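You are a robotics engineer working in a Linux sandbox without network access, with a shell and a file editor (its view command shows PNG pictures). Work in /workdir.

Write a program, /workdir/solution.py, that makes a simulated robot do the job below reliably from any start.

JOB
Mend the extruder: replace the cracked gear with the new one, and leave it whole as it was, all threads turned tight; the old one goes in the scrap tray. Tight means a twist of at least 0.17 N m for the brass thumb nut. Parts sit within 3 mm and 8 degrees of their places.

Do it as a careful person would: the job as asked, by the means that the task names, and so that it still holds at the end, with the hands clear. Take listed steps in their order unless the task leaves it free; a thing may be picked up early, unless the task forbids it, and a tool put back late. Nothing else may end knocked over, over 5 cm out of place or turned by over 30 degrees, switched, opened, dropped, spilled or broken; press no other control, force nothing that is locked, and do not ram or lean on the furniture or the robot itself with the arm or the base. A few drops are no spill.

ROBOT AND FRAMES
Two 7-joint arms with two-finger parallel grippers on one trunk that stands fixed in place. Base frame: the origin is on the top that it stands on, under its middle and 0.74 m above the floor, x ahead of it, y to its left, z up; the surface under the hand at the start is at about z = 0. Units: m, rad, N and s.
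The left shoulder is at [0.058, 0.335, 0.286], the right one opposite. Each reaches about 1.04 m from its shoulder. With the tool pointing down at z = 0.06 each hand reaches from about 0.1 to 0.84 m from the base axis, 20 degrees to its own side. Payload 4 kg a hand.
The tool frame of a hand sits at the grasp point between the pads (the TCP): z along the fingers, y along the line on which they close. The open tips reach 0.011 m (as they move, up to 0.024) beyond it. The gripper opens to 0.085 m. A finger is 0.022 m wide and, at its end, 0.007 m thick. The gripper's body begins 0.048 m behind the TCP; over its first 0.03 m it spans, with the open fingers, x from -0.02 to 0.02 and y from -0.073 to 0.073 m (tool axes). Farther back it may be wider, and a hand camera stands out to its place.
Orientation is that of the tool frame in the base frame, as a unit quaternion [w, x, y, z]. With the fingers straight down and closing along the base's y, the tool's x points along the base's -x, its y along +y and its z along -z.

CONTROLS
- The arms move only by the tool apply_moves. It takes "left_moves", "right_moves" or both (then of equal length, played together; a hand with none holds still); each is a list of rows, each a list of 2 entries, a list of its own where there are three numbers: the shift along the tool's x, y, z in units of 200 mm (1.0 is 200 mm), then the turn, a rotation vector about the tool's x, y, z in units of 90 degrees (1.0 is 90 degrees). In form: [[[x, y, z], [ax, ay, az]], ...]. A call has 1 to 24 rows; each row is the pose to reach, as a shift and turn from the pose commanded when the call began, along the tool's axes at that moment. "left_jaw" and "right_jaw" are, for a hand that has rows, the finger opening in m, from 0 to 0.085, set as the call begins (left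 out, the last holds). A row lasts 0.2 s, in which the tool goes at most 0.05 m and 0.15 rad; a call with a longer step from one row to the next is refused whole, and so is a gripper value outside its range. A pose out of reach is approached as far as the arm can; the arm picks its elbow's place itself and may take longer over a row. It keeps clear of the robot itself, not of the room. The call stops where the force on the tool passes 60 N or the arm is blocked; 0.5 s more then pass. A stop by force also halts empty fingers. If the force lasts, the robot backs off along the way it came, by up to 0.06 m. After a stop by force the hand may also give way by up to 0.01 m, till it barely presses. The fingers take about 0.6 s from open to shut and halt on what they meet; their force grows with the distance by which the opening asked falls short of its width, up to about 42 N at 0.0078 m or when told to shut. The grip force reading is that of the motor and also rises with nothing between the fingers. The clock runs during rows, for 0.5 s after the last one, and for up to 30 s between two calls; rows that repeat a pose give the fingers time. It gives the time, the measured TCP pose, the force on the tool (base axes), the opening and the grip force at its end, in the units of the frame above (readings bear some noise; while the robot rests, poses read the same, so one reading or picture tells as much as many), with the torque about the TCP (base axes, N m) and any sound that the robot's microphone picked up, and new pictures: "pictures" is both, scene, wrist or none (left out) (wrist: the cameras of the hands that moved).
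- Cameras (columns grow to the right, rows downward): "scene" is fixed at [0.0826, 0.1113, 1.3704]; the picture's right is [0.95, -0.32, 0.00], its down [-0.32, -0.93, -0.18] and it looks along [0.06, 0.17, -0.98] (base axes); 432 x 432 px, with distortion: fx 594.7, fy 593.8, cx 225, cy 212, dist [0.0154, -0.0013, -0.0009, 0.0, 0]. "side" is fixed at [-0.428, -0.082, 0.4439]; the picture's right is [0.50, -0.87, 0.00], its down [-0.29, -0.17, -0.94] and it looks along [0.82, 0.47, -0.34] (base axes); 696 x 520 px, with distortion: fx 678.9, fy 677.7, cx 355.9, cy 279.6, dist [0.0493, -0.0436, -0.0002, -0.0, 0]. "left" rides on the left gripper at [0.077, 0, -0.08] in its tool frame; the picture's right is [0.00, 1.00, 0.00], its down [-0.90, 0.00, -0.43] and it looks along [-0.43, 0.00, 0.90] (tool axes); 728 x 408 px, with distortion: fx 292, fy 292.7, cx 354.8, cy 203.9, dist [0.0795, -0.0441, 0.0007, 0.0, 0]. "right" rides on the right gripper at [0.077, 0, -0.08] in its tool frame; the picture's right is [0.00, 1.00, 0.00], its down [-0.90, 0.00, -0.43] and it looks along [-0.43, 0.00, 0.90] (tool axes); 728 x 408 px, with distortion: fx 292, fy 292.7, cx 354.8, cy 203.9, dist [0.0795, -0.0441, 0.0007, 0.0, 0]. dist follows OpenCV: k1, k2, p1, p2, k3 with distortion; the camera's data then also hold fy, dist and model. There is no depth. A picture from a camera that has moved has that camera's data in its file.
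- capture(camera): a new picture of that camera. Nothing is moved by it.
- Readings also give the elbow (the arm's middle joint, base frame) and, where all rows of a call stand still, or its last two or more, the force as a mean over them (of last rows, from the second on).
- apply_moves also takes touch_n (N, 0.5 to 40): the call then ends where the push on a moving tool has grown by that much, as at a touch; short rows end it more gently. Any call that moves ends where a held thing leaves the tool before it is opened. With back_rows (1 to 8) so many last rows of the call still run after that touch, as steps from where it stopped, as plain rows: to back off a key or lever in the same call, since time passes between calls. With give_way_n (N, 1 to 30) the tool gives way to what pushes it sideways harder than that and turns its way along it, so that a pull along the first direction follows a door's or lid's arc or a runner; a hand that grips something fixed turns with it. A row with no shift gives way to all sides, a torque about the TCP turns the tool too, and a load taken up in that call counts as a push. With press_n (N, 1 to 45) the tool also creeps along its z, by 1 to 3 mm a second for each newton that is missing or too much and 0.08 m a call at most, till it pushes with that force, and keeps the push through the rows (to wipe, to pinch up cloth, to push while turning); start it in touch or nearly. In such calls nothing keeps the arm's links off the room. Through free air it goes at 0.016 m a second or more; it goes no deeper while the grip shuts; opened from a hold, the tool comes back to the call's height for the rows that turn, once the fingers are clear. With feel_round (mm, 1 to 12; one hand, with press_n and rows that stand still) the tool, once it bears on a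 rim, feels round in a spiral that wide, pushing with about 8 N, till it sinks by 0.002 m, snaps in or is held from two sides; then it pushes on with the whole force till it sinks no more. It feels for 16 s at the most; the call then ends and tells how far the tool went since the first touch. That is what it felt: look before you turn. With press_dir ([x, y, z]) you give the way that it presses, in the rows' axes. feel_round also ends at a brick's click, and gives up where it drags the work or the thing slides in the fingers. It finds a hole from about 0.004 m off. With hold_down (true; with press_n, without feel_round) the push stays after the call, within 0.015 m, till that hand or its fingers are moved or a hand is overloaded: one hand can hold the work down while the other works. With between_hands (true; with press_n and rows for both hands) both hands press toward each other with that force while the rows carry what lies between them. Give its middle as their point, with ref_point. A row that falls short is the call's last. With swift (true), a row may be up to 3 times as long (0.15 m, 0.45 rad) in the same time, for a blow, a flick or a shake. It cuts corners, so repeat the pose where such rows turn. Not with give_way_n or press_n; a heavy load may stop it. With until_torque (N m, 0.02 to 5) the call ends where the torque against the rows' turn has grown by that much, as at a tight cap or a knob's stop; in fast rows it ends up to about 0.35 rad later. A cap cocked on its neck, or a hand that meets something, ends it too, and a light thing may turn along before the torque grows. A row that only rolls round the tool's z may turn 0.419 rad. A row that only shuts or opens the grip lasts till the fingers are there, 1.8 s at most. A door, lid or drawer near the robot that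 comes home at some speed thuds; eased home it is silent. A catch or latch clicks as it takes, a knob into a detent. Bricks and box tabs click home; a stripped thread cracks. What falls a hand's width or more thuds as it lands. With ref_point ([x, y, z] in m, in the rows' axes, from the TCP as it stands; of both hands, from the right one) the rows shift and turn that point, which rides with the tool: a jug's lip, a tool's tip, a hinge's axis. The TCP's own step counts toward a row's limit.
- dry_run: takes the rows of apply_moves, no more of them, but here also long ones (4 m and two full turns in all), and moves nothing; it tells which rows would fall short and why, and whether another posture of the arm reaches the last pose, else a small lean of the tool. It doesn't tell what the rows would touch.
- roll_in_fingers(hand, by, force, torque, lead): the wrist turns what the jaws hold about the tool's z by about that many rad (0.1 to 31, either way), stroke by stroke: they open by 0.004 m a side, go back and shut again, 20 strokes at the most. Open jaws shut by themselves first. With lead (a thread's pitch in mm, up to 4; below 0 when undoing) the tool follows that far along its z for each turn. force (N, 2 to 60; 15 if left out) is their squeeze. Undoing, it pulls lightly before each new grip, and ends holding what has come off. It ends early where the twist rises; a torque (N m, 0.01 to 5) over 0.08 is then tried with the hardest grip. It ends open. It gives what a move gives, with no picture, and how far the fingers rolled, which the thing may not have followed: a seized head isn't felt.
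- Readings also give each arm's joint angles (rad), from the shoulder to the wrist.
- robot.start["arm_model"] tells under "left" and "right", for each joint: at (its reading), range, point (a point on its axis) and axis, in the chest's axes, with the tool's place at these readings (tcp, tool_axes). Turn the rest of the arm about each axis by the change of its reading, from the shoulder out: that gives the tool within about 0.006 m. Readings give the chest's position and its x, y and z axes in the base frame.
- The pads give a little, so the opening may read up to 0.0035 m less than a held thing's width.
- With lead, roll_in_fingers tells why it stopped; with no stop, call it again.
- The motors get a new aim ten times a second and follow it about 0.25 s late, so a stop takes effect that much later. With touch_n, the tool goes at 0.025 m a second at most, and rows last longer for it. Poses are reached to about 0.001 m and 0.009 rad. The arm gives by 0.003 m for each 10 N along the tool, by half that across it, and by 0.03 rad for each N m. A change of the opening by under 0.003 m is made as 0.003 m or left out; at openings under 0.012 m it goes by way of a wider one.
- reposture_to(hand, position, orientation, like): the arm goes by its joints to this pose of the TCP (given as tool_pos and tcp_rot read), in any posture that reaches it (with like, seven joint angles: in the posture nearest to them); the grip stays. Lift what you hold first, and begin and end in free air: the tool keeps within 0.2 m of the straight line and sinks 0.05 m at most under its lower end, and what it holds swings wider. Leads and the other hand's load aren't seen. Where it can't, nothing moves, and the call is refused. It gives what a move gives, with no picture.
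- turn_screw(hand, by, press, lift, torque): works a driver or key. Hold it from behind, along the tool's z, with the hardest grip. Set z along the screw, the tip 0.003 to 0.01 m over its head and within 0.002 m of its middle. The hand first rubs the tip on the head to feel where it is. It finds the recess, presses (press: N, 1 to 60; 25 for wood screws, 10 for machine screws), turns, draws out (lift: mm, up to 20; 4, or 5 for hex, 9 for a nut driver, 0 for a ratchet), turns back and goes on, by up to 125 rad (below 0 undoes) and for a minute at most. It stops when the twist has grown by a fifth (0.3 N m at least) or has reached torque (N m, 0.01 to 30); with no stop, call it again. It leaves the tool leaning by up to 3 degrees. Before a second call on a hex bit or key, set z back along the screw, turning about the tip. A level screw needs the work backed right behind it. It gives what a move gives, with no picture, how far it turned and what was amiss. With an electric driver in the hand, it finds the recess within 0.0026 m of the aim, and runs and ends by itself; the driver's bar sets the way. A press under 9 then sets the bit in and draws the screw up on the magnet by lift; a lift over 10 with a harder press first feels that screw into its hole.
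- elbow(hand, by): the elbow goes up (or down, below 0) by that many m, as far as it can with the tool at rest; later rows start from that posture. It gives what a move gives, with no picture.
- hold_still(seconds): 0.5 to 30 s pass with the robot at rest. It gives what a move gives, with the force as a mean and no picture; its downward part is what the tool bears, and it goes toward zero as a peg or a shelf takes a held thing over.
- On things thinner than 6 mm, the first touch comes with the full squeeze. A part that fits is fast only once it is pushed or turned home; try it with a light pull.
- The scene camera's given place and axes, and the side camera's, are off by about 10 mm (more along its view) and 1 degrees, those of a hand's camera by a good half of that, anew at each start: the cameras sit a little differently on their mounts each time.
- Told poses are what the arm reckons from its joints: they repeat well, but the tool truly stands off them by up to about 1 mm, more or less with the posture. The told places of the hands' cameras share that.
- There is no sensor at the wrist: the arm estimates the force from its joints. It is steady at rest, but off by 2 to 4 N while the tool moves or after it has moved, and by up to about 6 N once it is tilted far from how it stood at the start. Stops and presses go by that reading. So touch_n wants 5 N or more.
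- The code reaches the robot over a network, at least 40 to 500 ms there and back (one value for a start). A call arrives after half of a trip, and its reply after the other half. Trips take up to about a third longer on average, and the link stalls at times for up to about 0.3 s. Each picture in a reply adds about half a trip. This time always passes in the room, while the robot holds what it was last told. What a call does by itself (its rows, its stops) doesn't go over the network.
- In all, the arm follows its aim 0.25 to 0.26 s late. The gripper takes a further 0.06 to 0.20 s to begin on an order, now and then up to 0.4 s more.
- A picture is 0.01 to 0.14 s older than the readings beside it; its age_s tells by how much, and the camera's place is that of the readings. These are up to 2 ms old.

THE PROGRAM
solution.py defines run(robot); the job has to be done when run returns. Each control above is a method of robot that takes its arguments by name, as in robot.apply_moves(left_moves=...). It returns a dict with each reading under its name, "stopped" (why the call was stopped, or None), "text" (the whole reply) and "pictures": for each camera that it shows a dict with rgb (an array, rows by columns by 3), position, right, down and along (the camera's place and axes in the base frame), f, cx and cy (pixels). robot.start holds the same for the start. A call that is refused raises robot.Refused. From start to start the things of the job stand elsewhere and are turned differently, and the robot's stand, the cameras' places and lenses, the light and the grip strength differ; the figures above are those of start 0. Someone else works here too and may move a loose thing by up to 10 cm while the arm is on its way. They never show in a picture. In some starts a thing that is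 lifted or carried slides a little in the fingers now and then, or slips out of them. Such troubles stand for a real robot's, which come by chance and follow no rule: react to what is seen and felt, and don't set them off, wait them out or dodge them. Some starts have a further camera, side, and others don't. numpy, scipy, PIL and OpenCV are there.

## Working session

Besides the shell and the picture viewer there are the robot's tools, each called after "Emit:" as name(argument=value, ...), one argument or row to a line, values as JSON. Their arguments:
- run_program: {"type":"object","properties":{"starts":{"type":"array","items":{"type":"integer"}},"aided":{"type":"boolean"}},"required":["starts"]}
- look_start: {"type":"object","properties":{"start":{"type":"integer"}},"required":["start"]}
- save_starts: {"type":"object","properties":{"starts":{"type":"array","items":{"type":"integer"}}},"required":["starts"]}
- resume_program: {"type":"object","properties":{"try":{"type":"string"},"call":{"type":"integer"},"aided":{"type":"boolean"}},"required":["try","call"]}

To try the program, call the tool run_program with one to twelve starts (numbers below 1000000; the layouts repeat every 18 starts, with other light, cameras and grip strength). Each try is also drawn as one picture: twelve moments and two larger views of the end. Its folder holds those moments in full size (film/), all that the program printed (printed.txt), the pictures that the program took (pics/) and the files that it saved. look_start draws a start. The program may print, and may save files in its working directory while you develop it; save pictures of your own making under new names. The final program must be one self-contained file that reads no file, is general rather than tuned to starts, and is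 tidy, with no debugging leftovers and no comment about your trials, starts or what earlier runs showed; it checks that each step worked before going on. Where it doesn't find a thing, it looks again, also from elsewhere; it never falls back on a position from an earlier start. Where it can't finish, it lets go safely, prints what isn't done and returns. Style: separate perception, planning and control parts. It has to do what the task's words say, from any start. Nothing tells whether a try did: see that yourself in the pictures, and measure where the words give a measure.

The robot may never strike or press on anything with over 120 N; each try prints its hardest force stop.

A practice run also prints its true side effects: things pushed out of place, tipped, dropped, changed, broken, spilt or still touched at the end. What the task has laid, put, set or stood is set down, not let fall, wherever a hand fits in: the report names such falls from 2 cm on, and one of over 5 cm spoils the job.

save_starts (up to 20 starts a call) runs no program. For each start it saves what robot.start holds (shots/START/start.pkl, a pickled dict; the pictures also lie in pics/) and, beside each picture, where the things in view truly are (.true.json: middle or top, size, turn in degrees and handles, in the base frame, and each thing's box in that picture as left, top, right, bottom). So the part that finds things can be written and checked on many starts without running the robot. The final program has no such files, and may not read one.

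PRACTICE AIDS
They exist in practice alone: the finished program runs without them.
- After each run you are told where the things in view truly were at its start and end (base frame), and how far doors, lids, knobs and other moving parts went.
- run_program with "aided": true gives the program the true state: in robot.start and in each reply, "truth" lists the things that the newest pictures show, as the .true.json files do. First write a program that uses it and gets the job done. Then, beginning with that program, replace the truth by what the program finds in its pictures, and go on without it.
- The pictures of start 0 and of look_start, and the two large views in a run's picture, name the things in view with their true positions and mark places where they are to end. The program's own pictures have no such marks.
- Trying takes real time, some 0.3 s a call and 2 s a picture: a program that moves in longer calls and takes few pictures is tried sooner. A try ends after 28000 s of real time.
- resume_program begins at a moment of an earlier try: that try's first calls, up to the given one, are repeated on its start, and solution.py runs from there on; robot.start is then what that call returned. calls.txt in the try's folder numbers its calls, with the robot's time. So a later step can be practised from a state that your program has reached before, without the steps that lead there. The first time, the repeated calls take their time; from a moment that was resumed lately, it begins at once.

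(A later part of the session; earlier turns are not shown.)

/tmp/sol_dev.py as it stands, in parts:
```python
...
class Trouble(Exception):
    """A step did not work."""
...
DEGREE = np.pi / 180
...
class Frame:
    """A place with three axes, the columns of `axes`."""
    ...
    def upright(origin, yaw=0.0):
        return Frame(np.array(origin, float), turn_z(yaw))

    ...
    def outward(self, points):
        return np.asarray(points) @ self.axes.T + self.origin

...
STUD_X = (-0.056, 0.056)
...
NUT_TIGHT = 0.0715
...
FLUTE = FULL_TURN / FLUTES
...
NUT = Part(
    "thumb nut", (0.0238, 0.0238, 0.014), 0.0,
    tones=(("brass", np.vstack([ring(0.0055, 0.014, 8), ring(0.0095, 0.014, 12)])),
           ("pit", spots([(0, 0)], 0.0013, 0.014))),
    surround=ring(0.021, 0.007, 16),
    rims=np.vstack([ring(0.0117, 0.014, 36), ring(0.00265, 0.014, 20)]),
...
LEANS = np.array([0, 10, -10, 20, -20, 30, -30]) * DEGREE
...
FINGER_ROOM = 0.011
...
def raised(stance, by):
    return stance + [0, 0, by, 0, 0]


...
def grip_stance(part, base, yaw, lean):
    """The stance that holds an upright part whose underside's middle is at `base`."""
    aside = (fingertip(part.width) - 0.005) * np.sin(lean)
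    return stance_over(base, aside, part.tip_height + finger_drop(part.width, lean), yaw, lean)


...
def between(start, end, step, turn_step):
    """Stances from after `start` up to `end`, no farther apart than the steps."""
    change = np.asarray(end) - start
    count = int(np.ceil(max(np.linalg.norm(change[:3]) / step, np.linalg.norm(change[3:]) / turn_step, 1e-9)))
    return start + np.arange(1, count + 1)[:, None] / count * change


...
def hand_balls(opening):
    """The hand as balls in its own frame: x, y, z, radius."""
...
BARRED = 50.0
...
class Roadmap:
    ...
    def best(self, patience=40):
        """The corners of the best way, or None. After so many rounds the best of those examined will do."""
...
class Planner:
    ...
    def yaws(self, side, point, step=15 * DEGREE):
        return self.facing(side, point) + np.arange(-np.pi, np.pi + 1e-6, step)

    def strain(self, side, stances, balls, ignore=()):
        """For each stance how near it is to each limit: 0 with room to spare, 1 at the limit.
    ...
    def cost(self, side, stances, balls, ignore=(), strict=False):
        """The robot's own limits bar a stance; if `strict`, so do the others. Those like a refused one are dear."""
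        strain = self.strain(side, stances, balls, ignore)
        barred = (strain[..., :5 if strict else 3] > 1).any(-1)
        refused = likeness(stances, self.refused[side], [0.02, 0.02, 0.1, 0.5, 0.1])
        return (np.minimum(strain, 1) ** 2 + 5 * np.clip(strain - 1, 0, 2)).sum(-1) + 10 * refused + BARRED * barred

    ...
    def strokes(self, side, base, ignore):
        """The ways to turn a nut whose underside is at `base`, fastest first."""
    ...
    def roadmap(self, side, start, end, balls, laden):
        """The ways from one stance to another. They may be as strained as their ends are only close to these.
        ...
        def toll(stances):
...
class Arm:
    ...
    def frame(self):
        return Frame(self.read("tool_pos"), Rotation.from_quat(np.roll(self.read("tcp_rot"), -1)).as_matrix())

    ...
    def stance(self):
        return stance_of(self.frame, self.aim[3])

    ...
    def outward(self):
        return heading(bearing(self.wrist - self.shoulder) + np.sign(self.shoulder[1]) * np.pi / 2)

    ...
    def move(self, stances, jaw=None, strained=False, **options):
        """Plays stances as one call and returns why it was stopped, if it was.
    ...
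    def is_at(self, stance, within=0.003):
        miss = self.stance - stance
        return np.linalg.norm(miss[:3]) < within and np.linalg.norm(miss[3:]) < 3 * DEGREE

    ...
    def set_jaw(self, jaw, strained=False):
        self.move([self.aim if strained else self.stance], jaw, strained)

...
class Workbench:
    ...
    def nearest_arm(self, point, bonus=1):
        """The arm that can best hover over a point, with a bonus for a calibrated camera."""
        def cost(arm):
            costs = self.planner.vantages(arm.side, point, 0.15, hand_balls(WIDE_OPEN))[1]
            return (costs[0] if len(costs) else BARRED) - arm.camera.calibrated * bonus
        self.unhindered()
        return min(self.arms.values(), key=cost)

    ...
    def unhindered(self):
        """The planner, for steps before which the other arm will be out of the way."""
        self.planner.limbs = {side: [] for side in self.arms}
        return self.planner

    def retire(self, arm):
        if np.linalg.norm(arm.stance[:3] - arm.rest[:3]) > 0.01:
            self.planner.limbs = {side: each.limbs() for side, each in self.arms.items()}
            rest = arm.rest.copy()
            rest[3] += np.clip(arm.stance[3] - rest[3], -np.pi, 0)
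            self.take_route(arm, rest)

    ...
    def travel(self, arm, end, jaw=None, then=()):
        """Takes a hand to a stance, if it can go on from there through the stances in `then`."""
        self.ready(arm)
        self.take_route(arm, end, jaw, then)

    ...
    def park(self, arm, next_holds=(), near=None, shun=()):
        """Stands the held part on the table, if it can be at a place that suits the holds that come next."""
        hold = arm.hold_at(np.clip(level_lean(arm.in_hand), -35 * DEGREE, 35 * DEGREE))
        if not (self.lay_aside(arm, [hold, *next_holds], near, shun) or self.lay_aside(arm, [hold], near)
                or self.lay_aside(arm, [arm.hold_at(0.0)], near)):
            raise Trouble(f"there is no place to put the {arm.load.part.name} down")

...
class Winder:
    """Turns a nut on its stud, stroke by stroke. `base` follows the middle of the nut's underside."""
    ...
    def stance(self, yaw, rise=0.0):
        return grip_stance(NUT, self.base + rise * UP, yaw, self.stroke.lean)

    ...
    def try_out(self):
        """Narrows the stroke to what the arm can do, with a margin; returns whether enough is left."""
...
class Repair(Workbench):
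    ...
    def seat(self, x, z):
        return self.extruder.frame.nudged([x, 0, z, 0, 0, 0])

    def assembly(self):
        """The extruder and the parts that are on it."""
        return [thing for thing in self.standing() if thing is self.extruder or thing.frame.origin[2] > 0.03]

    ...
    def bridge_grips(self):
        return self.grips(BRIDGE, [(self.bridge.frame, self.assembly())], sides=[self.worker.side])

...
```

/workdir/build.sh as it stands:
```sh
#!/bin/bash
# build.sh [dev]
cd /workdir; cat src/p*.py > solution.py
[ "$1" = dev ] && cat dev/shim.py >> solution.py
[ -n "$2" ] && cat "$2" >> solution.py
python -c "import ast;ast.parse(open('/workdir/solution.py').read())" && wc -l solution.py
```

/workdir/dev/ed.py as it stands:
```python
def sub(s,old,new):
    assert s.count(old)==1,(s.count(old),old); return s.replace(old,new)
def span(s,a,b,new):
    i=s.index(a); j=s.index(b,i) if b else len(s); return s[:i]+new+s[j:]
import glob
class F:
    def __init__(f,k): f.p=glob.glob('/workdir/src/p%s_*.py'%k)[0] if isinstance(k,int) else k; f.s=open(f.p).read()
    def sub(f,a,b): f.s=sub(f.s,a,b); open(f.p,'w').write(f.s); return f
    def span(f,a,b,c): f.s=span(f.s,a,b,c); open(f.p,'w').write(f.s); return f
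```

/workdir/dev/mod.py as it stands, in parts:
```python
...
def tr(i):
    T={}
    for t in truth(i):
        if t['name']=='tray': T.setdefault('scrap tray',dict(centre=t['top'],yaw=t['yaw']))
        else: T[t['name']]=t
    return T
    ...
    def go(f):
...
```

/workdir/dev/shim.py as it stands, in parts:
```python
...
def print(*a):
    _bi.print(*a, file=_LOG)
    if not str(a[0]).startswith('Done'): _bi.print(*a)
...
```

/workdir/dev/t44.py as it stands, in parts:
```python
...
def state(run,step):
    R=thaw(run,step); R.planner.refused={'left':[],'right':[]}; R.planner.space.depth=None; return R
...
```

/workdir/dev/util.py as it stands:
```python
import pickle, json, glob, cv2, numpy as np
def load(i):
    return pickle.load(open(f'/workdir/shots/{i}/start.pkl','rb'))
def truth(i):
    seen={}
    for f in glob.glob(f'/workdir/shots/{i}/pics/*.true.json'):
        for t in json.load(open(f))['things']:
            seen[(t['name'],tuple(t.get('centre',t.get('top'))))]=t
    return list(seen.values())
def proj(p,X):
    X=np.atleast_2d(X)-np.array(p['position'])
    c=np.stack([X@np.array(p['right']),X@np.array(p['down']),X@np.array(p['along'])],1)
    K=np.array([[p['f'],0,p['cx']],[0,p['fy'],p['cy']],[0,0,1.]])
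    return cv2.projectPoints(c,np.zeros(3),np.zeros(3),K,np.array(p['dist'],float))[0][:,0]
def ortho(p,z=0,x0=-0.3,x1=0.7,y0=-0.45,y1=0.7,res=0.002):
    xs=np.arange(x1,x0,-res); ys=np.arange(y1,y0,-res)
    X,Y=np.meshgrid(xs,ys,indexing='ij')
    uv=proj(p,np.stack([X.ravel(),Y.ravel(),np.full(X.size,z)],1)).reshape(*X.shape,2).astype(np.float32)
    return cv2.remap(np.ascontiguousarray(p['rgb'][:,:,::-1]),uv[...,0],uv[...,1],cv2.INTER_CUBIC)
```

View /workdir/pics/m1.png

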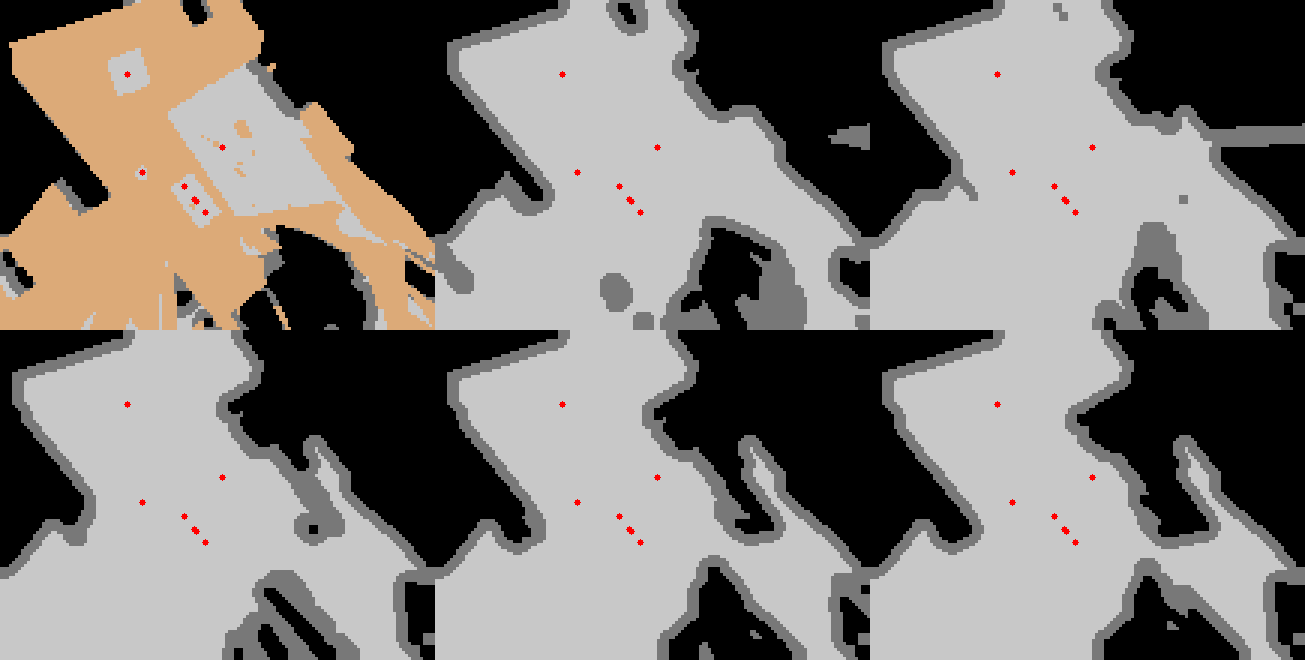

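```bash
cd /workdir/dev && grep -h "stroke lean\|no way\|=== step" ../runs/043_start1004/log.txt | uniq -c | head -40; grep -c "no way" ../runs/0{37,38,41}*/log.txt | grep -v ":0"; cat > t46.py <<'EOF'
from mod import *
from t44 import state
R=state(sys.argv[1],10); P=R.planner; P.limbs={'left':[], 'right':[]} if 'nolimb' in sys.argv else P.limbs
W=R.winders; balls=hand_balls(NUT.width+FINGER_ROOM)
for k in W: W[k].base=R.seat(STUD_X[k],NUT_TIGHT).origin; s=W[k].stroke; print(k,np.round([s.lean/DEGREE,s.low/DEGREE,s.high/DEGREE]))
h={k:raised(W[k].stance(W[k].middle),0.03) for k in W}
for k in W:
  for z in (0,0.03,0.06,0.1,0.15,0.2): print(k,z,P.strain('right',raised(h[k],z)[None],balls).round(2))
for a,b in ((0,1),(1,0)):
    rm=P.roadmap('right',h[a],h[b],balls,False); r=rm.best(); print(a,b,None if r is None else np.round(r,3), rm.toll(np.array([h[a],h[b]])))
print(P.refused)
EOF
python t46.py 043_start1004; python lg.py 043_start1004 455 517 | grep -v "play<\|set_jaw" | cut -c1-200
```

```text
      1 === step 0 begins after call 0
      1 === step 1 begins after call 30
      1    stroke lean 0 from -99 to 16
      1 === step 2 begins after call 86
      1    stroke lean 0 from -91 to 69
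      1 === step 3 begins after call 132
      1 === step 4 begins after call 147
      1 === step 5 begins after call 162
      1 === step 6 begins after call 206
      1 === step 7 begins after call 242
      1 === step 8 begins after call 258
      1 === step 9 begins after call 387
      1 === step 10 begins after call 464
../runs/038_start302/log.txt:1
0 [  0. -99.  16.]
1 [  0. -91.  69.]
0 0 [[0.8 0.  0.  0.  0. ]]
0 0.03 [[0.8 0.  0.  0.  0. ]]
0 0.06 [[0.8 0.  0.  0.  0. ]]
0 0.1 [[0.73 0.   0.   0.   0.  ]]
0 0.15 [[0.   0.15 0.   0.   0.  ]]
0 0.2 [[0.   0.59 0.   0.   0.  ]]
1 0 [[0.05 0.   0.   0.   0.  ]]
1 0.03 [[0.05 0.   0.   0.   0.  ]]
1 0.06 [[0.05 0.   0.   0.   0.  ]]
1 0.1 [[0.05 0.   0.   0.   0.  ]]
1 0.15 [[0. 0. 0. 0. 0.]]
1 0.2 [[0. 0. 0. 0. 0.]]
0 1 [[ 0.077  0.182  0.132 -0.192  0.   ]
 [ 0.069  0.183  0.129 -0.192  0.   ]] [0. 0.]
1 0 [[ 0.147  0.227  0.131 -0.475  0.   ]
 [ 0.152  0.259  0.129 -0.719  0.   ]] [0. 0.]
{'left': [], 'right': []}
#462 t824.1 elbow tuck_elbow<tighten<screw_on n0 {'hand': 'right', 'by': 0.3} p[0.1521 0.2579 0.0993] y-24.4 l0.2 o0.0349 g0 F[0.3, 0.5, 1.1] q7 -1.99 e-0.05
 still 0.96 456 461 true [53.0] [52.0]
#464 t826.3 r go<screw_on<put_nut_on n1 p[0.1522 0.2583 0.1289] y-41.2 l0.3 o0.0349 g0 F[1.1, -0.7, 1.3] q7 -2.13 e-0.01
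=== step 10 begins after call 464
#466 t828.3 r go<travel<reach_nut n6 j0.035 p[0.0691 0.1834 0.1299] y-11.0 l0.0 o0.0349 g0 F[1.2, -1.4, 2.4] q7 -1.83 e-0.03
#467 t830.3 r descend<come_down<screw_on n7 p[0.0693 0.1828 0.0996] y-11.1 l0.0 o0.0349 g0 F[1.0, -0.8, 2.5] q7 -1.83 e-0.03
#475 t839.7 elbow tuck_elbow<tighten<screw_on n0 {'hand': 'right', 'by': 0.3} p[0.0692 0.183 0.0995] y6.0 l-0.4 o0.0349 g0 F[0.8, -0.1, 1.5] q7 -1.62 e-0.05
 still -0.76 469 474 true [64.0] [52.0]
#485 t854.1 elbow tuck_elbow<tighten<screw_on n0 {'hand': 'right', 'by': 0.3} p[0.0687 0.1836 0.0997] y6.1 l-0.1 o0.0349 g0 F[0.7, -1.2, 1.4] q7 -1.68 e-0.06
 still 0.55 479 484 true [51.0] [48.0]
#493 t863.9 elbow tuck_elbow<tighten<screw_on n0 {'hand': 'right', 'by': 0.3} p[0.0692 0.1833 0.0997] y5.8 l0.1 o0.0349 g0 F[0.8, -0.3, 1.4] q7 -1.55 e-0.03
 still 0.92 487 492 true [48.0] [48.0]
#495 t866.1 r go<screw_on<go_over_nuts n1 p[0.0698 0.1833 0.1301] y-11.1 l0.0 o0.0349 g0 F[1.1, 0.8, 2.2] q7 -1.67 e0.01
#497 t868.1 r go<travel<reach_nut n6 j0.035 p[0.1527 0.2583 0.1278] y-41.3 l0.0 o0.0349 g0 F[0.8, 0.2, 3.0] q7 -2.00 e0.03
#498 t870.6 r descend<come_down<screw_on n6 p[0.1522 0.259 0.1004] y-41.2 l0.1 o0.0349 g0 F[0.5, 0.1, 2.4] q7 -2.00 e0.03
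 still 0.92 500 505 true [52.0] [52.0]
#513 t889.0 elbow tuck_elbow<tighten<screw_on n0 {'hand': 'right', 'by': 0.3} p[0.1522 0.2587 0.0995] y-24.5 l0.0 o0.0349 g0 F[0.6, -0.8, 2.1] q7 -2.01 e-0.05
 still 0.75 507 512 true [52.0] [51.0]
#515 t891.2 r go<screw_on<go_over_nuts n1 p[0.1522 0.2586 0.1301] y-41.1 l0.1 o0.0349 g0 F[0.7, -0.4, 1.8] q7 -2.15 e-0.01
#517 t894.2 r go<retire<stand_down n10 p[0.3711 0.0571 0.339 ] y-0.3 l-0.2 o0.0349 g0 F[0.3, -0.5, 1.5] q7 -0.96 e-0.03
real 1470 s, cpu 55 s, calls 517, pictures 77 [0.071, 0.085, 0.085]
```

```bash
cd /workdir && cat > solution.py <<'EOF'
def run(robot):
    print(robot.start['stopped']); print(robot.start['text'][:1500])
EOF
```

```text
(no output)
```

Emit:
resume_program(
  try="042_start1004",
  call=463,
  aided=true,
)

```text
start 1004: the program ran to its end; ended at 828 s after 0 calls; force stops 0; side effects: none; picture: runs/044_start1004/film.png
truly, at the start (base frame, m): gear middle [0.193, 0.335, 0.013], turned 122.0 degrees; idler bridge middle [0.111, 0.221, 0.055], turned -138.0 degrees; brass thumb nut middle [0.153, 0.258, 0.078], turned -138.0 degrees; brass thumb nut middle [0.07, 0.183, 0.078], turned -138.0 degrees; cracked gear middle [0.106, 0.215, 0.052], turned -138.0 degrees; tray top [0.462, 0.517, 0.004], turned -111.0 degrees; leaflet middle [0.443, 0.073, 0.133], turned -130.0 degrees; scrap tray middle [0.462, 0.517, 0.015], turned -111.0 degrees
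truly, at the end (base frame, m): gear middle [0.106, 0.216, 0.052], turned 41.0 degrees; idler bridge middle [0.112, 0.22, 0.055], turned -138.0 degrees; brass thumb nut middle [0.153, 0.258, 0.078], turned 134.0 degrees; brass thumb nut middle [0.07, 0.183, 0.078], turned 102.0 degrees; cracked gear middle [0.461, 0.519, 0.017], turned -136.0 degrees; tray top [0.462, 0.517, 0.004], turned -111.0 degrees; leaflet middle [0.443, 0.073, 0.133], turned -130.0 degrees; scrap tray middle [0.462, 0.517, 0.015], turned -111.0 degrees
None
t: 827.8
left_tool_pos: [0.06, 0.8104, 0.3406]
left_tcp_rot: [-0.001, 1.0, -0.004, 0.001]
left_force: [-0.4, -0.1, 0.8]
left_torque: [-0.08, 0.04, -0.08]
left_opening: 0.0248
left_gripper_force: 0.0
left_joint angles: [-1.429, 0.405, 0.234, 1.243, -0.094, 1.501, 1.658]
left_elbow: [0.078, 0.4971, 0.6721]
right_tool_pos: [0.1358, 0.2433, 0.1288]
right_tcp_rot: [0.003, 0.959, -0.285, -0.001]
right_force: [-0.4, -0.8, 1.6]
right_torque: [0.03, 0.2, -0.05]
right_opening: 0.0349
right_gripper_force: 0.1
right_joint angles: [1.543, 0.794, 0.208, 1.258, -0.168, 1.11, -1.899]
right_elbow: [0.0739, -0.0291, 0.5799]
right hand out of reach, approached as far as the arm can: row 4 (row 4: the arm would meet the other arm; short by 0.023 m and 0.105 rad)
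right joints allow a turn about the tool's z of: [1.222, -0.698]
chest position: [0.0001, 0.0001, 0.2857]
chest axes: [[1.0, 0.0, 0.0], [0.0, 1.0, 0.0], [0.0, 0.0, 1.0]]
```

```bash
cd /workdir && ./build.sh; grep -h "TROUBLE" runs/0{37,38,41}*/log.txt | sort | uniq -c; grep -B6 -A3 "no way" runs/038_start302/log.txt | cut -c1-330
```

```text
2635 solution.py
      1    TROUBLE Blocked the right hand has no way there
      2    TROUBLE Dropped the thumb nut slipped out of the fingers
   search scrap tray reach 0.7 score 0.29 [-0.0152 -0.0705  0.    ] 
   search scrap tray reach 0.7 score 0.40 [0.0871 0.4991 0.    ] 
   search scrap tray reach 0.7 score 0.33 [-0.1045  0.3101  0.    ] 
Done: finding the parts.
=== step 1 begins after call 32
#33 dry travel<reach_nut<take_off | right hand would fall short: row 3 (row 3: the arm would meet the other arm; short by 0.028 m and 0.105 rad; another posture of the arm reaches the last pose)
   TROUBLE Blocked the right hand has no way there
#35 t61.8 r go<travel<reach_nut n6 {'right_jaw': 0.035} p[0.1537 0.2572 0.1297] y-34.8 l5.3 o0.0347 g0 F[0.2, -0.1, -0.6] q7 -1.76 e0.04  
   stroke lean 5 from -99 to 29
#40 t66.4 r descend<come_down<unscrew n6 {'touch_n': 6} p[0.1537 0.258  0.1005] y-35.2 l4.8 o0.0347 g0 F[-0.2, -0.7, -0.6] q7 -1.76 e0.04  
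```

```bash
cd /workdir/dev && python - <<'EOF'
from ed import F
f = F(4)
f.sub('''    def yaws_along(self, side, point, way):''', '''    def freedom(self, side, bases):
        """The share of all ways to hold a nut at these places that the robot's own limits allow."""
        stances = np.vstack([grip_stance(NUT, base, self.yaws(side, base), lean) for base in bases for lean in LEANS])
        return (self.cost(side, stances, hand_balls(NUT.width + FINGER_ROOM)) < BARRED).mean()

    def yaws_along(self, side, point, way):''')
f = F(5)
f.sub('''            if not stopped and not self.is_at(part[-1]) and self.is_at(part[-1], 0.015):
                stopped = self.move(part[-1:])
''', '''            if not stopped and not self.is_at(part[-1]):
                stopped = self.inch_along(part)
''')
f.sub('''    def first_shortfall(self, stances):''', '''    def inch_along(self, stances):
        """Goes on in short rows from where a call fell short: close to the robot itself, long ones are cut off."""
        reached = np.linalg.norm((stances - self.stance) * [1, 1, 1, 0.3, 0.3], axis=1).argmin()
        for stance in stances[min(reached + 1, len(stances) - 1):]:
            stopped = self.move(between(self.stance, stance, 0.005, 0.04)[:24])
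            if stopped or not self.is_at(stance, 0.005):
                return stopped
        return None

    def first_shortfall(self, stances):''')
f = F(7)
f.sub('''    def __init__(self, arm, stroke, base):
        self.arm, self.stroke, self.base = arm, stroke, base
        self.thread = 0.0
''', '''    def __init__(self, arm, stroke, base, thread):
        self.arm, self.stroke, self.base, self.thread = arm, stroke, base, thread
''')
f.sub('''    """Turns a nut on its stud, stroke by stroke. `base` follows the middle of the nut's underside."""
''', '''    """Turns a nut on its stud, stroke by stroke.

    `base` follows the middle of the nut's underside; `thread` is the turn that took it off, once that is known."""
''')
f.sub('''        self.worker = self.nearest_arm(self.extruder.frame.origin)
''', '''        studs = [self.seat(x, NUT_TIGHT).origin for x in STUD_X]
        self.worker = max(self.arms.values(), key=lambda each: self.unhindered().freedom(each.side, studs))
''')
f.span('''    def reach_nut(self, index, z):''', '''    def bridge_grips(self):''', '''    def winders_for(self, index, base):
        """Yields the ways to turn a nut, beginning with one that has served before."""
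        known = self.winders.get(index)
        if known:
            known.base = base
            yield known
        for stroke in self.unhindered().strokes(self.worker.side, base, self.assembly())[:6]:
            yield Winder(self.worker, stroke, base, known.thread if known else 0.0)

    def reach_nut(self, index, z):
        """Brings the hand over a nut on its stud, and returns the winder for it."""
        for winder in self.winders_for(index, self.seat(STUD_X[index], z).origin):
            low = winder.stance(winder.middle)
            with suppress(Blocked):
                self.travel(self.worker, raised(low, 0.03), NUT.width + FINGER_ROOM, then=[low])
                if winder is not self.winders.get(index):
                    winder.try_out()
                if winder.width > 1.5 * FLUTE:
                    self.winders[index] = winder
                    return winder
        raise Trouble("no hand has room to turn the nut")

''')
f.sub('''        """Narrows the stroke to what the arm can do, with a margin; returns whether enough is left."""''', '''        """Narrows the stroke to what the arm can do, with a margin."""''')
f.sub('''        return self.width > 1.5 * FLUTE

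    def come_down''', '''
    def come_down''')
f.span('''    def stand_down(self):''', '''def run(robot):''', '''    def let_go(self, arm):
        if arm.load:
            self.park(arm)
        elif arm.stance[2] < 0.125:
            arm.set_jaw(max(arm.opening, NUT.width + FINGER_ROOM))
            arm.go([raised(arm.stance, 0.03)])

    def stand_down(self):
        """Sets down whatever is held, and takes the hands away."""
        for _, arm in itertools.product(range(2), self.arms.values()):
            try:
                self.let_go(arm)
                self.retire(arm)
            except Trouble as trouble:
                print(f"The {arm.side} hand did not get clear: {trouble}.")


''')
f.sub('''raise Trouble(f"the {thing.part.name} keeps slipping back")''', '''raise Trouble(f"the {thing.part.name} is still on its seat")''')
EOF
python lint.py 120 v; cat > t47.py <<'EOF'
from mod import *
for i in range(18):
    if i==15: continue
    T=tr(i); b=[t for t in T if t['name']=='idler bridge'][0]
    P=Planner({'left':np.array([.06,.33,.286]),'right':np.array([.06,-.33,.286])})
    P.space.bare[40:50,60:70]=True
    f=Frame.upright(np.r_[b['centre'][:2],0],b['yaw']*DEGREE); studs=[f.outward([x,0,NUT_TIGHT]) for x in STUD_X]
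    print(i,[round(P.freedom(s,studs),2) for s in ('left','right')],end='; ')
EOF
python t47.py 2>&1 | sed 's/np.float64//g' | tail -3; cd .. && ./build.sh dev
```

```text
    T=tr(i); b=[t for t in T if t['name']=='idler bridge'][0]
                                ~^^^^^^^^
TypeError: string indices must be integers, not 'str'
2819 solution.py
```

```bash
cd /workdir/dev && sed -i "s/b=\[t for t in T if t\['name'\]=='idler bridge'\]\[0\]/b=T['idler bridge']/" t47.py && python t47.py 2>&1 | sed 's/np.float64//g' | tail -3
```

```text
0 [(0.13), (0.56)]; 1 [(0.15), (0.55)]; 2 [(0.24), (0.6)]; 3 [(0.18), (0.63)]; 4 [(0.15), (0.58)]; 5 [(0.21), (0.72)]; 6 [(0.21), (0.66)]; 7 [(0.16), (0.46)]; 8 [(0.16), (0.67)]; 9 [(0.14), (0.5)]; 10 [(0.15), (0.67)]; 11 [(0.14), (0.65)]; 12 [(0.15), (0.59)]; 13 [(0.18), (0.62)]; 14 [(0.11), (0.49)]; 16 [(0.19), (0.66)]; 17 [(0.19), (0.73)]; 
```

Emit:
run_program(
  starts=[1007,1004,326,327,328,329,330,331,332,333,334,335],
  aided=true,
)

```text
start 1007: the program ran to its end; ended at 886 s after 454 calls; force stops 0; side effects: none; picture: runs/045_start1007/film.png
truly, at the start (base frame, m): gear middle [0.218, 0.37, 0.013], turned -134.0 degrees; idler bridge middle [0.13, 0.196, 0.055], turned -141.0 degrees; brass thumb nut middle [0.173, 0.232, 0.078], turned -141.0 degrees; brass thumb nut middle [0.087, 0.16, 0.078], turned -141.0 degrees; cracked gear middle [0.124, 0.191, 0.052], turned -141.0 degrees; tray top [0.543, 0.424, 0.004], turned -159.0 degrees; leaflet middle [0.297, 0.098, 0.133], turned -145.0 degrees; scrap tray middle [0.543, 0.424, 0.015], turned -159.0 degrees
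truly, at the end (base frame, m): gear middle [0.124, 0.191, 0.052], turned -155.0 degrees; idler bridge middle [0.13, 0.196, 0.055], turned -141.0 degrees; brass thumb nut middle [0.173, 0.232, 0.078], turned -128.0 degrees; brass thumb nut middle [0.087, 0.16, 0.078], turned -92.0 degrees; cracked gear middle [0.542, 0.424, 0.017], turned -138.0 degrees; tray top [0.543, 0.424, 0.004], turned -159.0 degrees; leaflet middle [0.297, 0.098, 0.133], turned -145.0 degrees
(454) real 1618 s, cpu 38 s, calls 454, pictures 71 [0.071, 0.085, 0.085]

start 1004: the program ran to its end; ended at 846 s after 486 calls; force stops 0; side effects: none; picture: runs/045_start1004/film.png
truly, at the start (base frame, m): gear middle [0.193, 0.335, 0.013], turned 122.0 degrees; idler bridge middle [0.111, 0.221, 0.055], turned -138.0 degrees; brass thumb nut middle [0.153, 0.258, 0.078], turned -138.0 degrees; brass thumb nut middle [0.07, 0.183, 0.078], turned -138.0 degrees; cracked gear middle [0.106, 0.215, 0.052], turned -138.0 degrees; tray top [0.462, 0.517, 0.004], turned -111.0 degrees; leaflet middle [0.443, 0.073, 0.133], turned -130.0 degrees; scrap tray middle [0.462, 0.517, 0.015], turned -111.0 degrees
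truly, at the end (base frame, m): gear middle [0.105, 0.215, 0.052], turned 41.0 degrees; idler bridge middle [0.111, 0.221, 0.055], turned -138.0 degrees; brass thumb nut middle [0.153, 0.258, 0.078], turned 16.0 degrees; brass thumb nut middle [0.07, 0.183, 0.078], turned 123.0 degrees; cracked gear middle [0.46, 0.519, 0.017], turned -143.0 degrees; tray top [0.462, 0.517, 0.004], turned -111.0 degrees; leaflet middle [0.443, 0.073, 0.133], turned -130.0 degrees
(346) VERDICT recovered thumb nut from 333  0.92/t0/z1
(486) real 1550 s, cpu 39 s, calls 486, pictures 74 [0.071, 0.085, 0.085]

start 326: the program ran to its end; ended at 705 s after 391 calls; force stops 0; side effects: none; picture: runs/045_start326/film.png
truly, at the start (base frame, m): gear middle [0.217, -0.046, 0.013], turned 86.0 degrees; idler bridge middle [0.108, 0.161, 0.055], turned 93.0 degrees; brass thumb nut middle [0.111, 0.105, 0.078], turned 93.0 degrees; brass thumb nut middle [0.106, 0.217, 0.078], turned 93.0 degrees; cracked gear middle [0.108, 0.169, 0.052], turned 93.0 degrees; tray top [0.107, -0.182, 0.004], turned -160.0 degrees
truly, at the end (base frame, m): gear middle [0.107, 0.169, 0.052], turned 81.0 degrees; idler bridge middle [0.108, 0.162, 0.055], turned 93.0 degrees; brass thumb nut middle [0.111, 0.105, 0.078], turned 130.0 degrees; brass thumb nut middle [0.106, 0.217, 0.078], turned -3.0 degrees; cracked gear middle [0.108, -0.181, 0.017], turned 110.0 degrees; tray top [0.107, -0.182, 0.004], turned -160.0 degrees; orange t-shirt middle [0.008, 0.687, 0.002], its own corners (two of the hem, then the upper outer ends) [[0.232, 0.864, 0.002], [0.247, 0.531, 0.002], [-0.095, 0.43, 0.003], [-0.118, 0.934, 0.003]], the middle of its top edge [-0.194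, 0.678, 0.002], 100% lying open
(391) real 1364 s, cpu 25 s, calls 391, pictures 52 [0.071, 0.085, 0.085]

start 327: the program ran to its end; ended at 803 s after 425 calls; force stops 0; side effects: none; picture: runs/045_start327/film.png
truly, at the start (base frame, m): gear middle [0.231, 0.235, 0.013], turned -16.0 degrees; idler bridge middle [0.07, 0.167, 0.055], turned -134.0 degrees; brass thumb nut middle [0.108, 0.207, 0.078], turned -134.0 degrees; brass thumb nut middle [0.031, 0.126, 0.078], turned -134.0 degrees; cracked gear middle [0.064, 0.161, 0.052], turned -134.0 degrees; tray top [0.171, 0.445, 0.004], turned -127.0 degrees; leaflet middle [0.351, -0.022, 0.133], turned -150.0 degrees; scrap tray middle [0.171, 0.445, 0.015], turned -127.0 degrees
truly, at the end (base frame, m): gear middle [0.064, 0.161, 0.052], turned -23.0 degrees; idler bridge middle [0.07, 0.167, 0.055], turned -133.0 degrees; brass thumb nut middle [0.108, 0.207, 0.078], turned 88.0 degrees; brass thumb nut middle [0.031, 0.126, 0.078], turned -75.0 degrees; cracked gear middle [0.171, 0.445, 0.017], turned 171.0 degrees; tray top [0.171, 0.445, 0.004], turned -127.0 degrees; leaflet middle [0.351, -0.022, 0.133], turned -150.0 degrees
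(425) real 1520 s, cpu 29 s, calls 425, pictures 68 [0.071, 0.085, 0.085]

start 328: the program ran to its end; ended at 822 s after 449 calls; force stops 0; side effects: none; picture: runs/045_start328/film.png
truly, at the start (base frame, m): gear middle [0.322, 0.285, 0.013], turned -19.0 degrees; idler bridge middle [0.105, 0.2, 0.055], turned -137.0 degrees; brass thumb nut middle [0.146, 0.238, 0.078], turned -137.0 degrees; brass thumb nut middle [0.065, 0.161, 0.078], turned -137.0 degrees; cracked gear middle [0.099, 0.194, 0.052], turned -137.0 degrees; tray top [0.205, 0.404, 0.004], turned 66.0 degrees; leaflet middle [0.475, 0.076, 0.133], turned -128.0 degrees; scrap tray middle [0.205, 0.404, 0.015], turned 66.0 degrees
truly, at the end (base frame, m): gear middle [0.1, 0.194, 0.052], turned -123.0 degrees; idler bridge middle [0.105, 0.2, 0.055], turned -136.0 degrees; brass thumb nut middle [0.146, 0.238, 0.078], turned 106.0 degrees; brass thumb nut middle [0.065, 0.161, 0.078], turned -118.0 degrees; cracked gear middle [0.205, 0.404, 0.017], turned -125.0 degrees; tray top [0.205, 0.404, 0.004], turned 66.0 degrees; leaflet middle [0.475, 0.076, 0.133], turned -128.0 degrees
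(449) real 1554 s, cpu 26 s, calls 449, pictures 65 [0.071, 0.085, 0.085]

start 329: the program ran to its end; ended at 940 s after 413 calls; force stops 0; side effects: none; picture: runs/045_start329/film.png
truly, at the start (base frame, m): gear middle [0.259, 0.295, 0.013], turned 175.0 degrees; idler bridge middle [0.149, 0.212, 0.055], turned -140.0 degrees; brass thumb nut middle [0.192, 0.248, 0.078], turned -140.0 degrees; brass thumb nut middle [0.107, 0.175, 0.078], turned -140.0 degrees; cracked gear middle [0.143, 0.207, 0.052], turned -140.0 degrees; tray top [0.361, 0.421, 0.004], turned -105.0 degrees; leaflet middle [0.317, 0.098, 0.133], turned -135.0 degrees; scrap tray middle [0.361, 0.421, 0.015], turned -105.0 degrees
truly, at the end (base frame, m): gear middle [0.144, 0.206, 0.052], turned 153.0 degrees; idler bridge middle [0.149, 0.211, 0.055], turned -139.0 degrees; brass thumb nut middle [0.192, 0.248, 0.078], turned -77.0 degrees; brass thumb nut middle [0.107, 0.175, 0.078], turned -67.0 degrees; cracked gear middle [0.36, 0.422, 0.017], turned 162.0 degrees; tray top [0.361, 0.421, 0.004], turned -105.0 degrees; leaflet middle [0.317, 0.098, 0.133], turned -135.0 degrees
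(120) TROUBLE Dropped the idler bridge slipped out of the fingers
(135) VERDICT recovered idler bridge from 120 on seat
(413) real 1698 s, cpu 28 s, calls 413, pictures 65 [0.071, 0.085, 0.085]

start 330: the program ran to its end; ended at 762 s after 400 calls; force stops 0; side effects: none; picture: runs/045_start330/film.png
truly, at the start (base frame, m): gear middle [0.139, 0.269, 0.013], turned 90.0 degrees; idler bridge middle [0.067, 0.156, 0.055], turned -133.0 degrees; brass thumb nut middle [0.105, 0.197, 0.078], turned -133.0 degrees; brass thumb nut middle [0.028, 0.116, 0.078], turned -133.0 degrees; cracked gear middle [0.061, 0.151, 0.052], turned -133.0 degrees; tray top [0.296, 0.346, 0.004], turned -54.0 degrees; leaflet middle [0.371, 0.043, 0.133], turned -123.0 degrees; scrap tray middle [0.296, 0.346, 0.015], turned -54.0 degrees
truly, at the end (base frame, m): gear middle [0.061, 0.151, 0.052], turned 74.0 degrees; idler bridge middle [0.066, 0.157, 0.055], turned -133.0 degrees; brass thumb nut middle [0.105, 0.197, 0.078], turned 43.0 degrees; brass thumb nut middle [0.028, 0.116, 0.078], turned -82.0 degrees; cracked gear middle [0.295, 0.347, 0.017], turned -137.0 degrees; tray top [0.296, 0.346, 0.004], turned -54.0 degrees; leaflet middle [0.371, 0.043, 0.133], turned -123.0 degrees
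(400) real 1430 s, cpu 27 s, calls 400, pictures 60 [0.071, 0.085, 0.085]

start 331: the program ran to its end; ended at 1209 s after 578 calls; force stops 0; side effects: none; picture: runs/045_start331/film.png
truly, at the start (base frame, m): gear middle [0.124, 0.066, 0.013], turned 128.0 degrees; idler bridge middle [0.088, 0.19, 0.055], turned 97.0 degrees; brass thumb nut middle [0.094, 0.135, 0.078], turned 97.0 degrees; brass thumb nut middle [0.081, 0.246, 0.078], turned 97.0 degrees; cracked gear middle [0.087, 0.198, 0.052], turned 97.0 degrees; tray top [0.122, -0.196, 0.004], turned 91.0 degrees
truly, at the end (base frame, m): gear middle [0.086, 0.198, 0.052], turned 29.0 degrees; idler bridge middle [0.088, 0.191, 0.055], turned 97.0 degrees; brass thumb nut middle [0.094, 0.135, 0.078], turned 139.0 degrees; brass thumb nut middle [0.081, 0.246, 0.078], turned -118.0 degrees; cracked gear middle [0.125, -0.194, 0.017], turned 155.0 degrees; tray top [0.122, -0.196, 0.004], turned 91.0 degrees; orange t-shirt middle [-0.05, 0.708, 0.002], its own corners (two of the hem, then the upper outer ends) [[0.161, 0.9, 0.002], [0.2, 0.569, 0.002], [-0.135, 0.444, 0.003], [-0.194, 0.945, 0.003]], the middle of its top edge [-0.251, 0.684, 0.002], 100% lying open
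(274) VERDICT recovered idler bridge from 222  0.81/t0/z0 0.93/t0/z0
(441) TROUBLE Dropped the thumb nut slipped out of the fingers
(456) VERDICT recovered thumb nut from 441  0.98/t0/z0
(578) real 2164 s, cpu 94 s, calls 578, pictures 79 [0.071, 0.085, 0.085]

start 332: the program ran to its end; ended at 730 s after 386 calls; force stops 0; side effects: none; picture: runs/045_start332/film.png
truly, at the start (base frame, m): gear middle [0.256, 0.318, 0.013], turned -19.0 degrees; idler bridge middle [0.098, 0.187, 0.055], turned -137.0 degrees; brass thumb nut middle [0.139, 0.225, 0.078], turned -137.0 degrees; brass thumb nut middle [0.057, 0.149, 0.078], turned -137.0 degrees; cracked gear middle [0.092, 0.181, 0.052], turned -137.0 degrees; tray top [0.382, 0.477, 0.004], turned -121.0 degrees; leaflet middle [0.384, 0.033, 0.133], turned -133.0 degrees; scrap tray middle [0.382, 0.477, 0.015], turned -121.0 degrees
truly, at the end (base frame, m): gear middle [0.093, 0.181, 0.052], turned -53.0 degrees; idler bridge middle [0.098, 0.187, 0.055], turned -137.0 degrees; brass thumb nut middle [0.139, 0.225, 0.078], turned 152.0 degrees; brass thumb nut middle [0.057, 0.149, 0.078], turned -89.0 degrees; cracked gear middle [0.381, 0.476, 0.017], turned 141.0 degrees; tray top [0.382, 0.477, 0.004], turned -121.0 degrees; leaflet middle [0.384, 0.033, 0.133], turned -133.0 degrees
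(386) real 1382 s, cpu 23 s, calls 386, pictures 58 [0.071, 0.085, 0.085]

start 333: the program ran to its end; ended at 951 s after 514 calls; force stops 0; side effects: none; picture: runs/045_start333/film.png
truly, at the start (base frame, m): gear middle [0.235, 0.461, 0.013], turned 74.0 degrees; idler bridge middle [0.088, 0.2, 0.055], turned -138.0 degrees; brass thumb nut middle [0.13, 0.237, 0.078], turned -138.0 degrees; brass thumb nut middle [0.046, 0.162, 0.078], turned -138.0 degrees; cracked gear middle [0.082, 0.194, 0.052], turned -138.0 degrees; tray top [0.475, 0.441, 0.004], turned -138.0 degrees; leaflet middle [0.454, 0.079, 0.133], turned -132.0 degrees; scrap tray middle [0.475, 0.441, 0.015], turned -138.0 degrees
truly, at the end (base frame, m): gear middle [0.082, 0.194, 0.052], turned -29.0 degrees; idler bridge middle [0.088, 0.199, 0.055], turned -138.0 degrees; brass thumb nut middle [0.13, 0.237, 0.078], turned 49.0 degrees; brass thumb nut middle [0.046, 0.162, 0.078], turned -85.0 degrees; cracked gear middle [0.474, 0.44, 0.017], turned -150.0 degrees; tray top [0.475, 0.441, 0.004], turned -138.0 degrees; leaflet middle [0.454, 0.079, 0.133], turned -132.0 degrees
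(514) real 1713 s, cpu 34 s, calls 514, pictures 74 [0.071, 0.085, 0.085]

start 334: the program ran to its end; ended at 929 s after 467 calls; force stops 0; side effects: none; picture: runs/045_start334/film.png
truly, at the start (base frame, m): gear middle [0.265, 0.386, 0.013], turned 40.0 degrees; idler bridge middle [0.116, 0.201, 0.055], turned -140.0 degrees; brass thumb nut middle [0.159, 0.236, 0.078], turned -140.0 degrees; brass thumb nut middle [0.073, 0.165, 0.078], turned -140.0 degrees; cracked gear middle [0.11, 0.195, 0.052], turned -140.0 degrees; tray top [0.441, 0.472, 0.004], turned -140.0 degrees; leaflet middle [0.451, 0.074, 0.133], turned -150.0 degrees; scrap tray middle [0.441, 0.472, 0.015], turned -140.0 degrees
truly, at the end (base frame, m): gear middle [0.11, 0.196, 0.052], turned 96.0 degrees; idler bridge middle [0.116, 0.201, 0.055], turned -140.0 degrees; brass thumb nut middle [0.159, 0.236, 0.078], turned -140.0 degrees; brass thumb nut middle [0.073, 0.165, 0.078], turned -105.0 degrees; cracked gear middle [0.441, 0.471, 0.017], turned -155.0 degrees; tray top [0.441, 0.472, 0.004], turned -140.0 degrees; leaflet middle [0.451, 0.074, 0.133], turned -150.0 degrees
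(467) real 1699 s, cpu 38 s, calls 467, pictures 73 [0.071, 0.085, 0.085]

start 335: the program ran to its end; ended at 997 s after 510 calls; force stops 0; side effects: none; picture: runs/045_start335/film.png
truly, at the start (base frame, m): gear middle [0.269, 0.313, 0.013], turned -177.0 degrees; idler bridge middle [0.101, 0.192, 0.055], turned -138.0 degrees; brass thumb nut middle [0.142, 0.23, 0.078], turned -138.0 degrees; brass thumb nut middle [0.059, 0.155, 0.078], turned -138.0 degrees; cracked gear middle [0.095, 0.187, 0.052], turned -138.0 degrees; tray top [0.483, 0.452, 0.004], turned -155.0 degrees; leaflet middle [0.371, -0.017, 0.133], turned -154.0 degrees; scrap tray middle [0.483, 0.452, 0.015], turned -155.0 degrees
truly, at the end (base frame, m): gear middle [0.094, 0.187, 0.052], turned 138.0 degrees; idler bridge middle [0.101, 0.192, 0.055], turned -138.0 degrees; brass thumb nut middle [0.142, 0.23, 0.078], turned 137.0 degrees; brass thumb nut middle [0.059, 0.155, 0.078], turned -92.0 degrees; cracked gear middle [0.483, 0.453, 0.017], turned -129.0 degrees; tray top [0.483, 0.452, 0.004], turned -155.0 degrees; leaflet middle [0.371, -0.017, 0.133], turned -154.0 degrees
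(79) TROUBLE Dropped the thumb nut slipped out of the fingers
(109) VERDICT recovered thumb nut from 79 on seat 0.11/t97/z0
(175) TROUBLE Dropped the idler bridge slipped out of the fingers
(190) VERDICT recovered idler bridge from 175  1.07/t0/z0
(510) real 1792 s, cpu 62 s, calls 510, pictures 87 [0.071, 0.085, 0.085]
```

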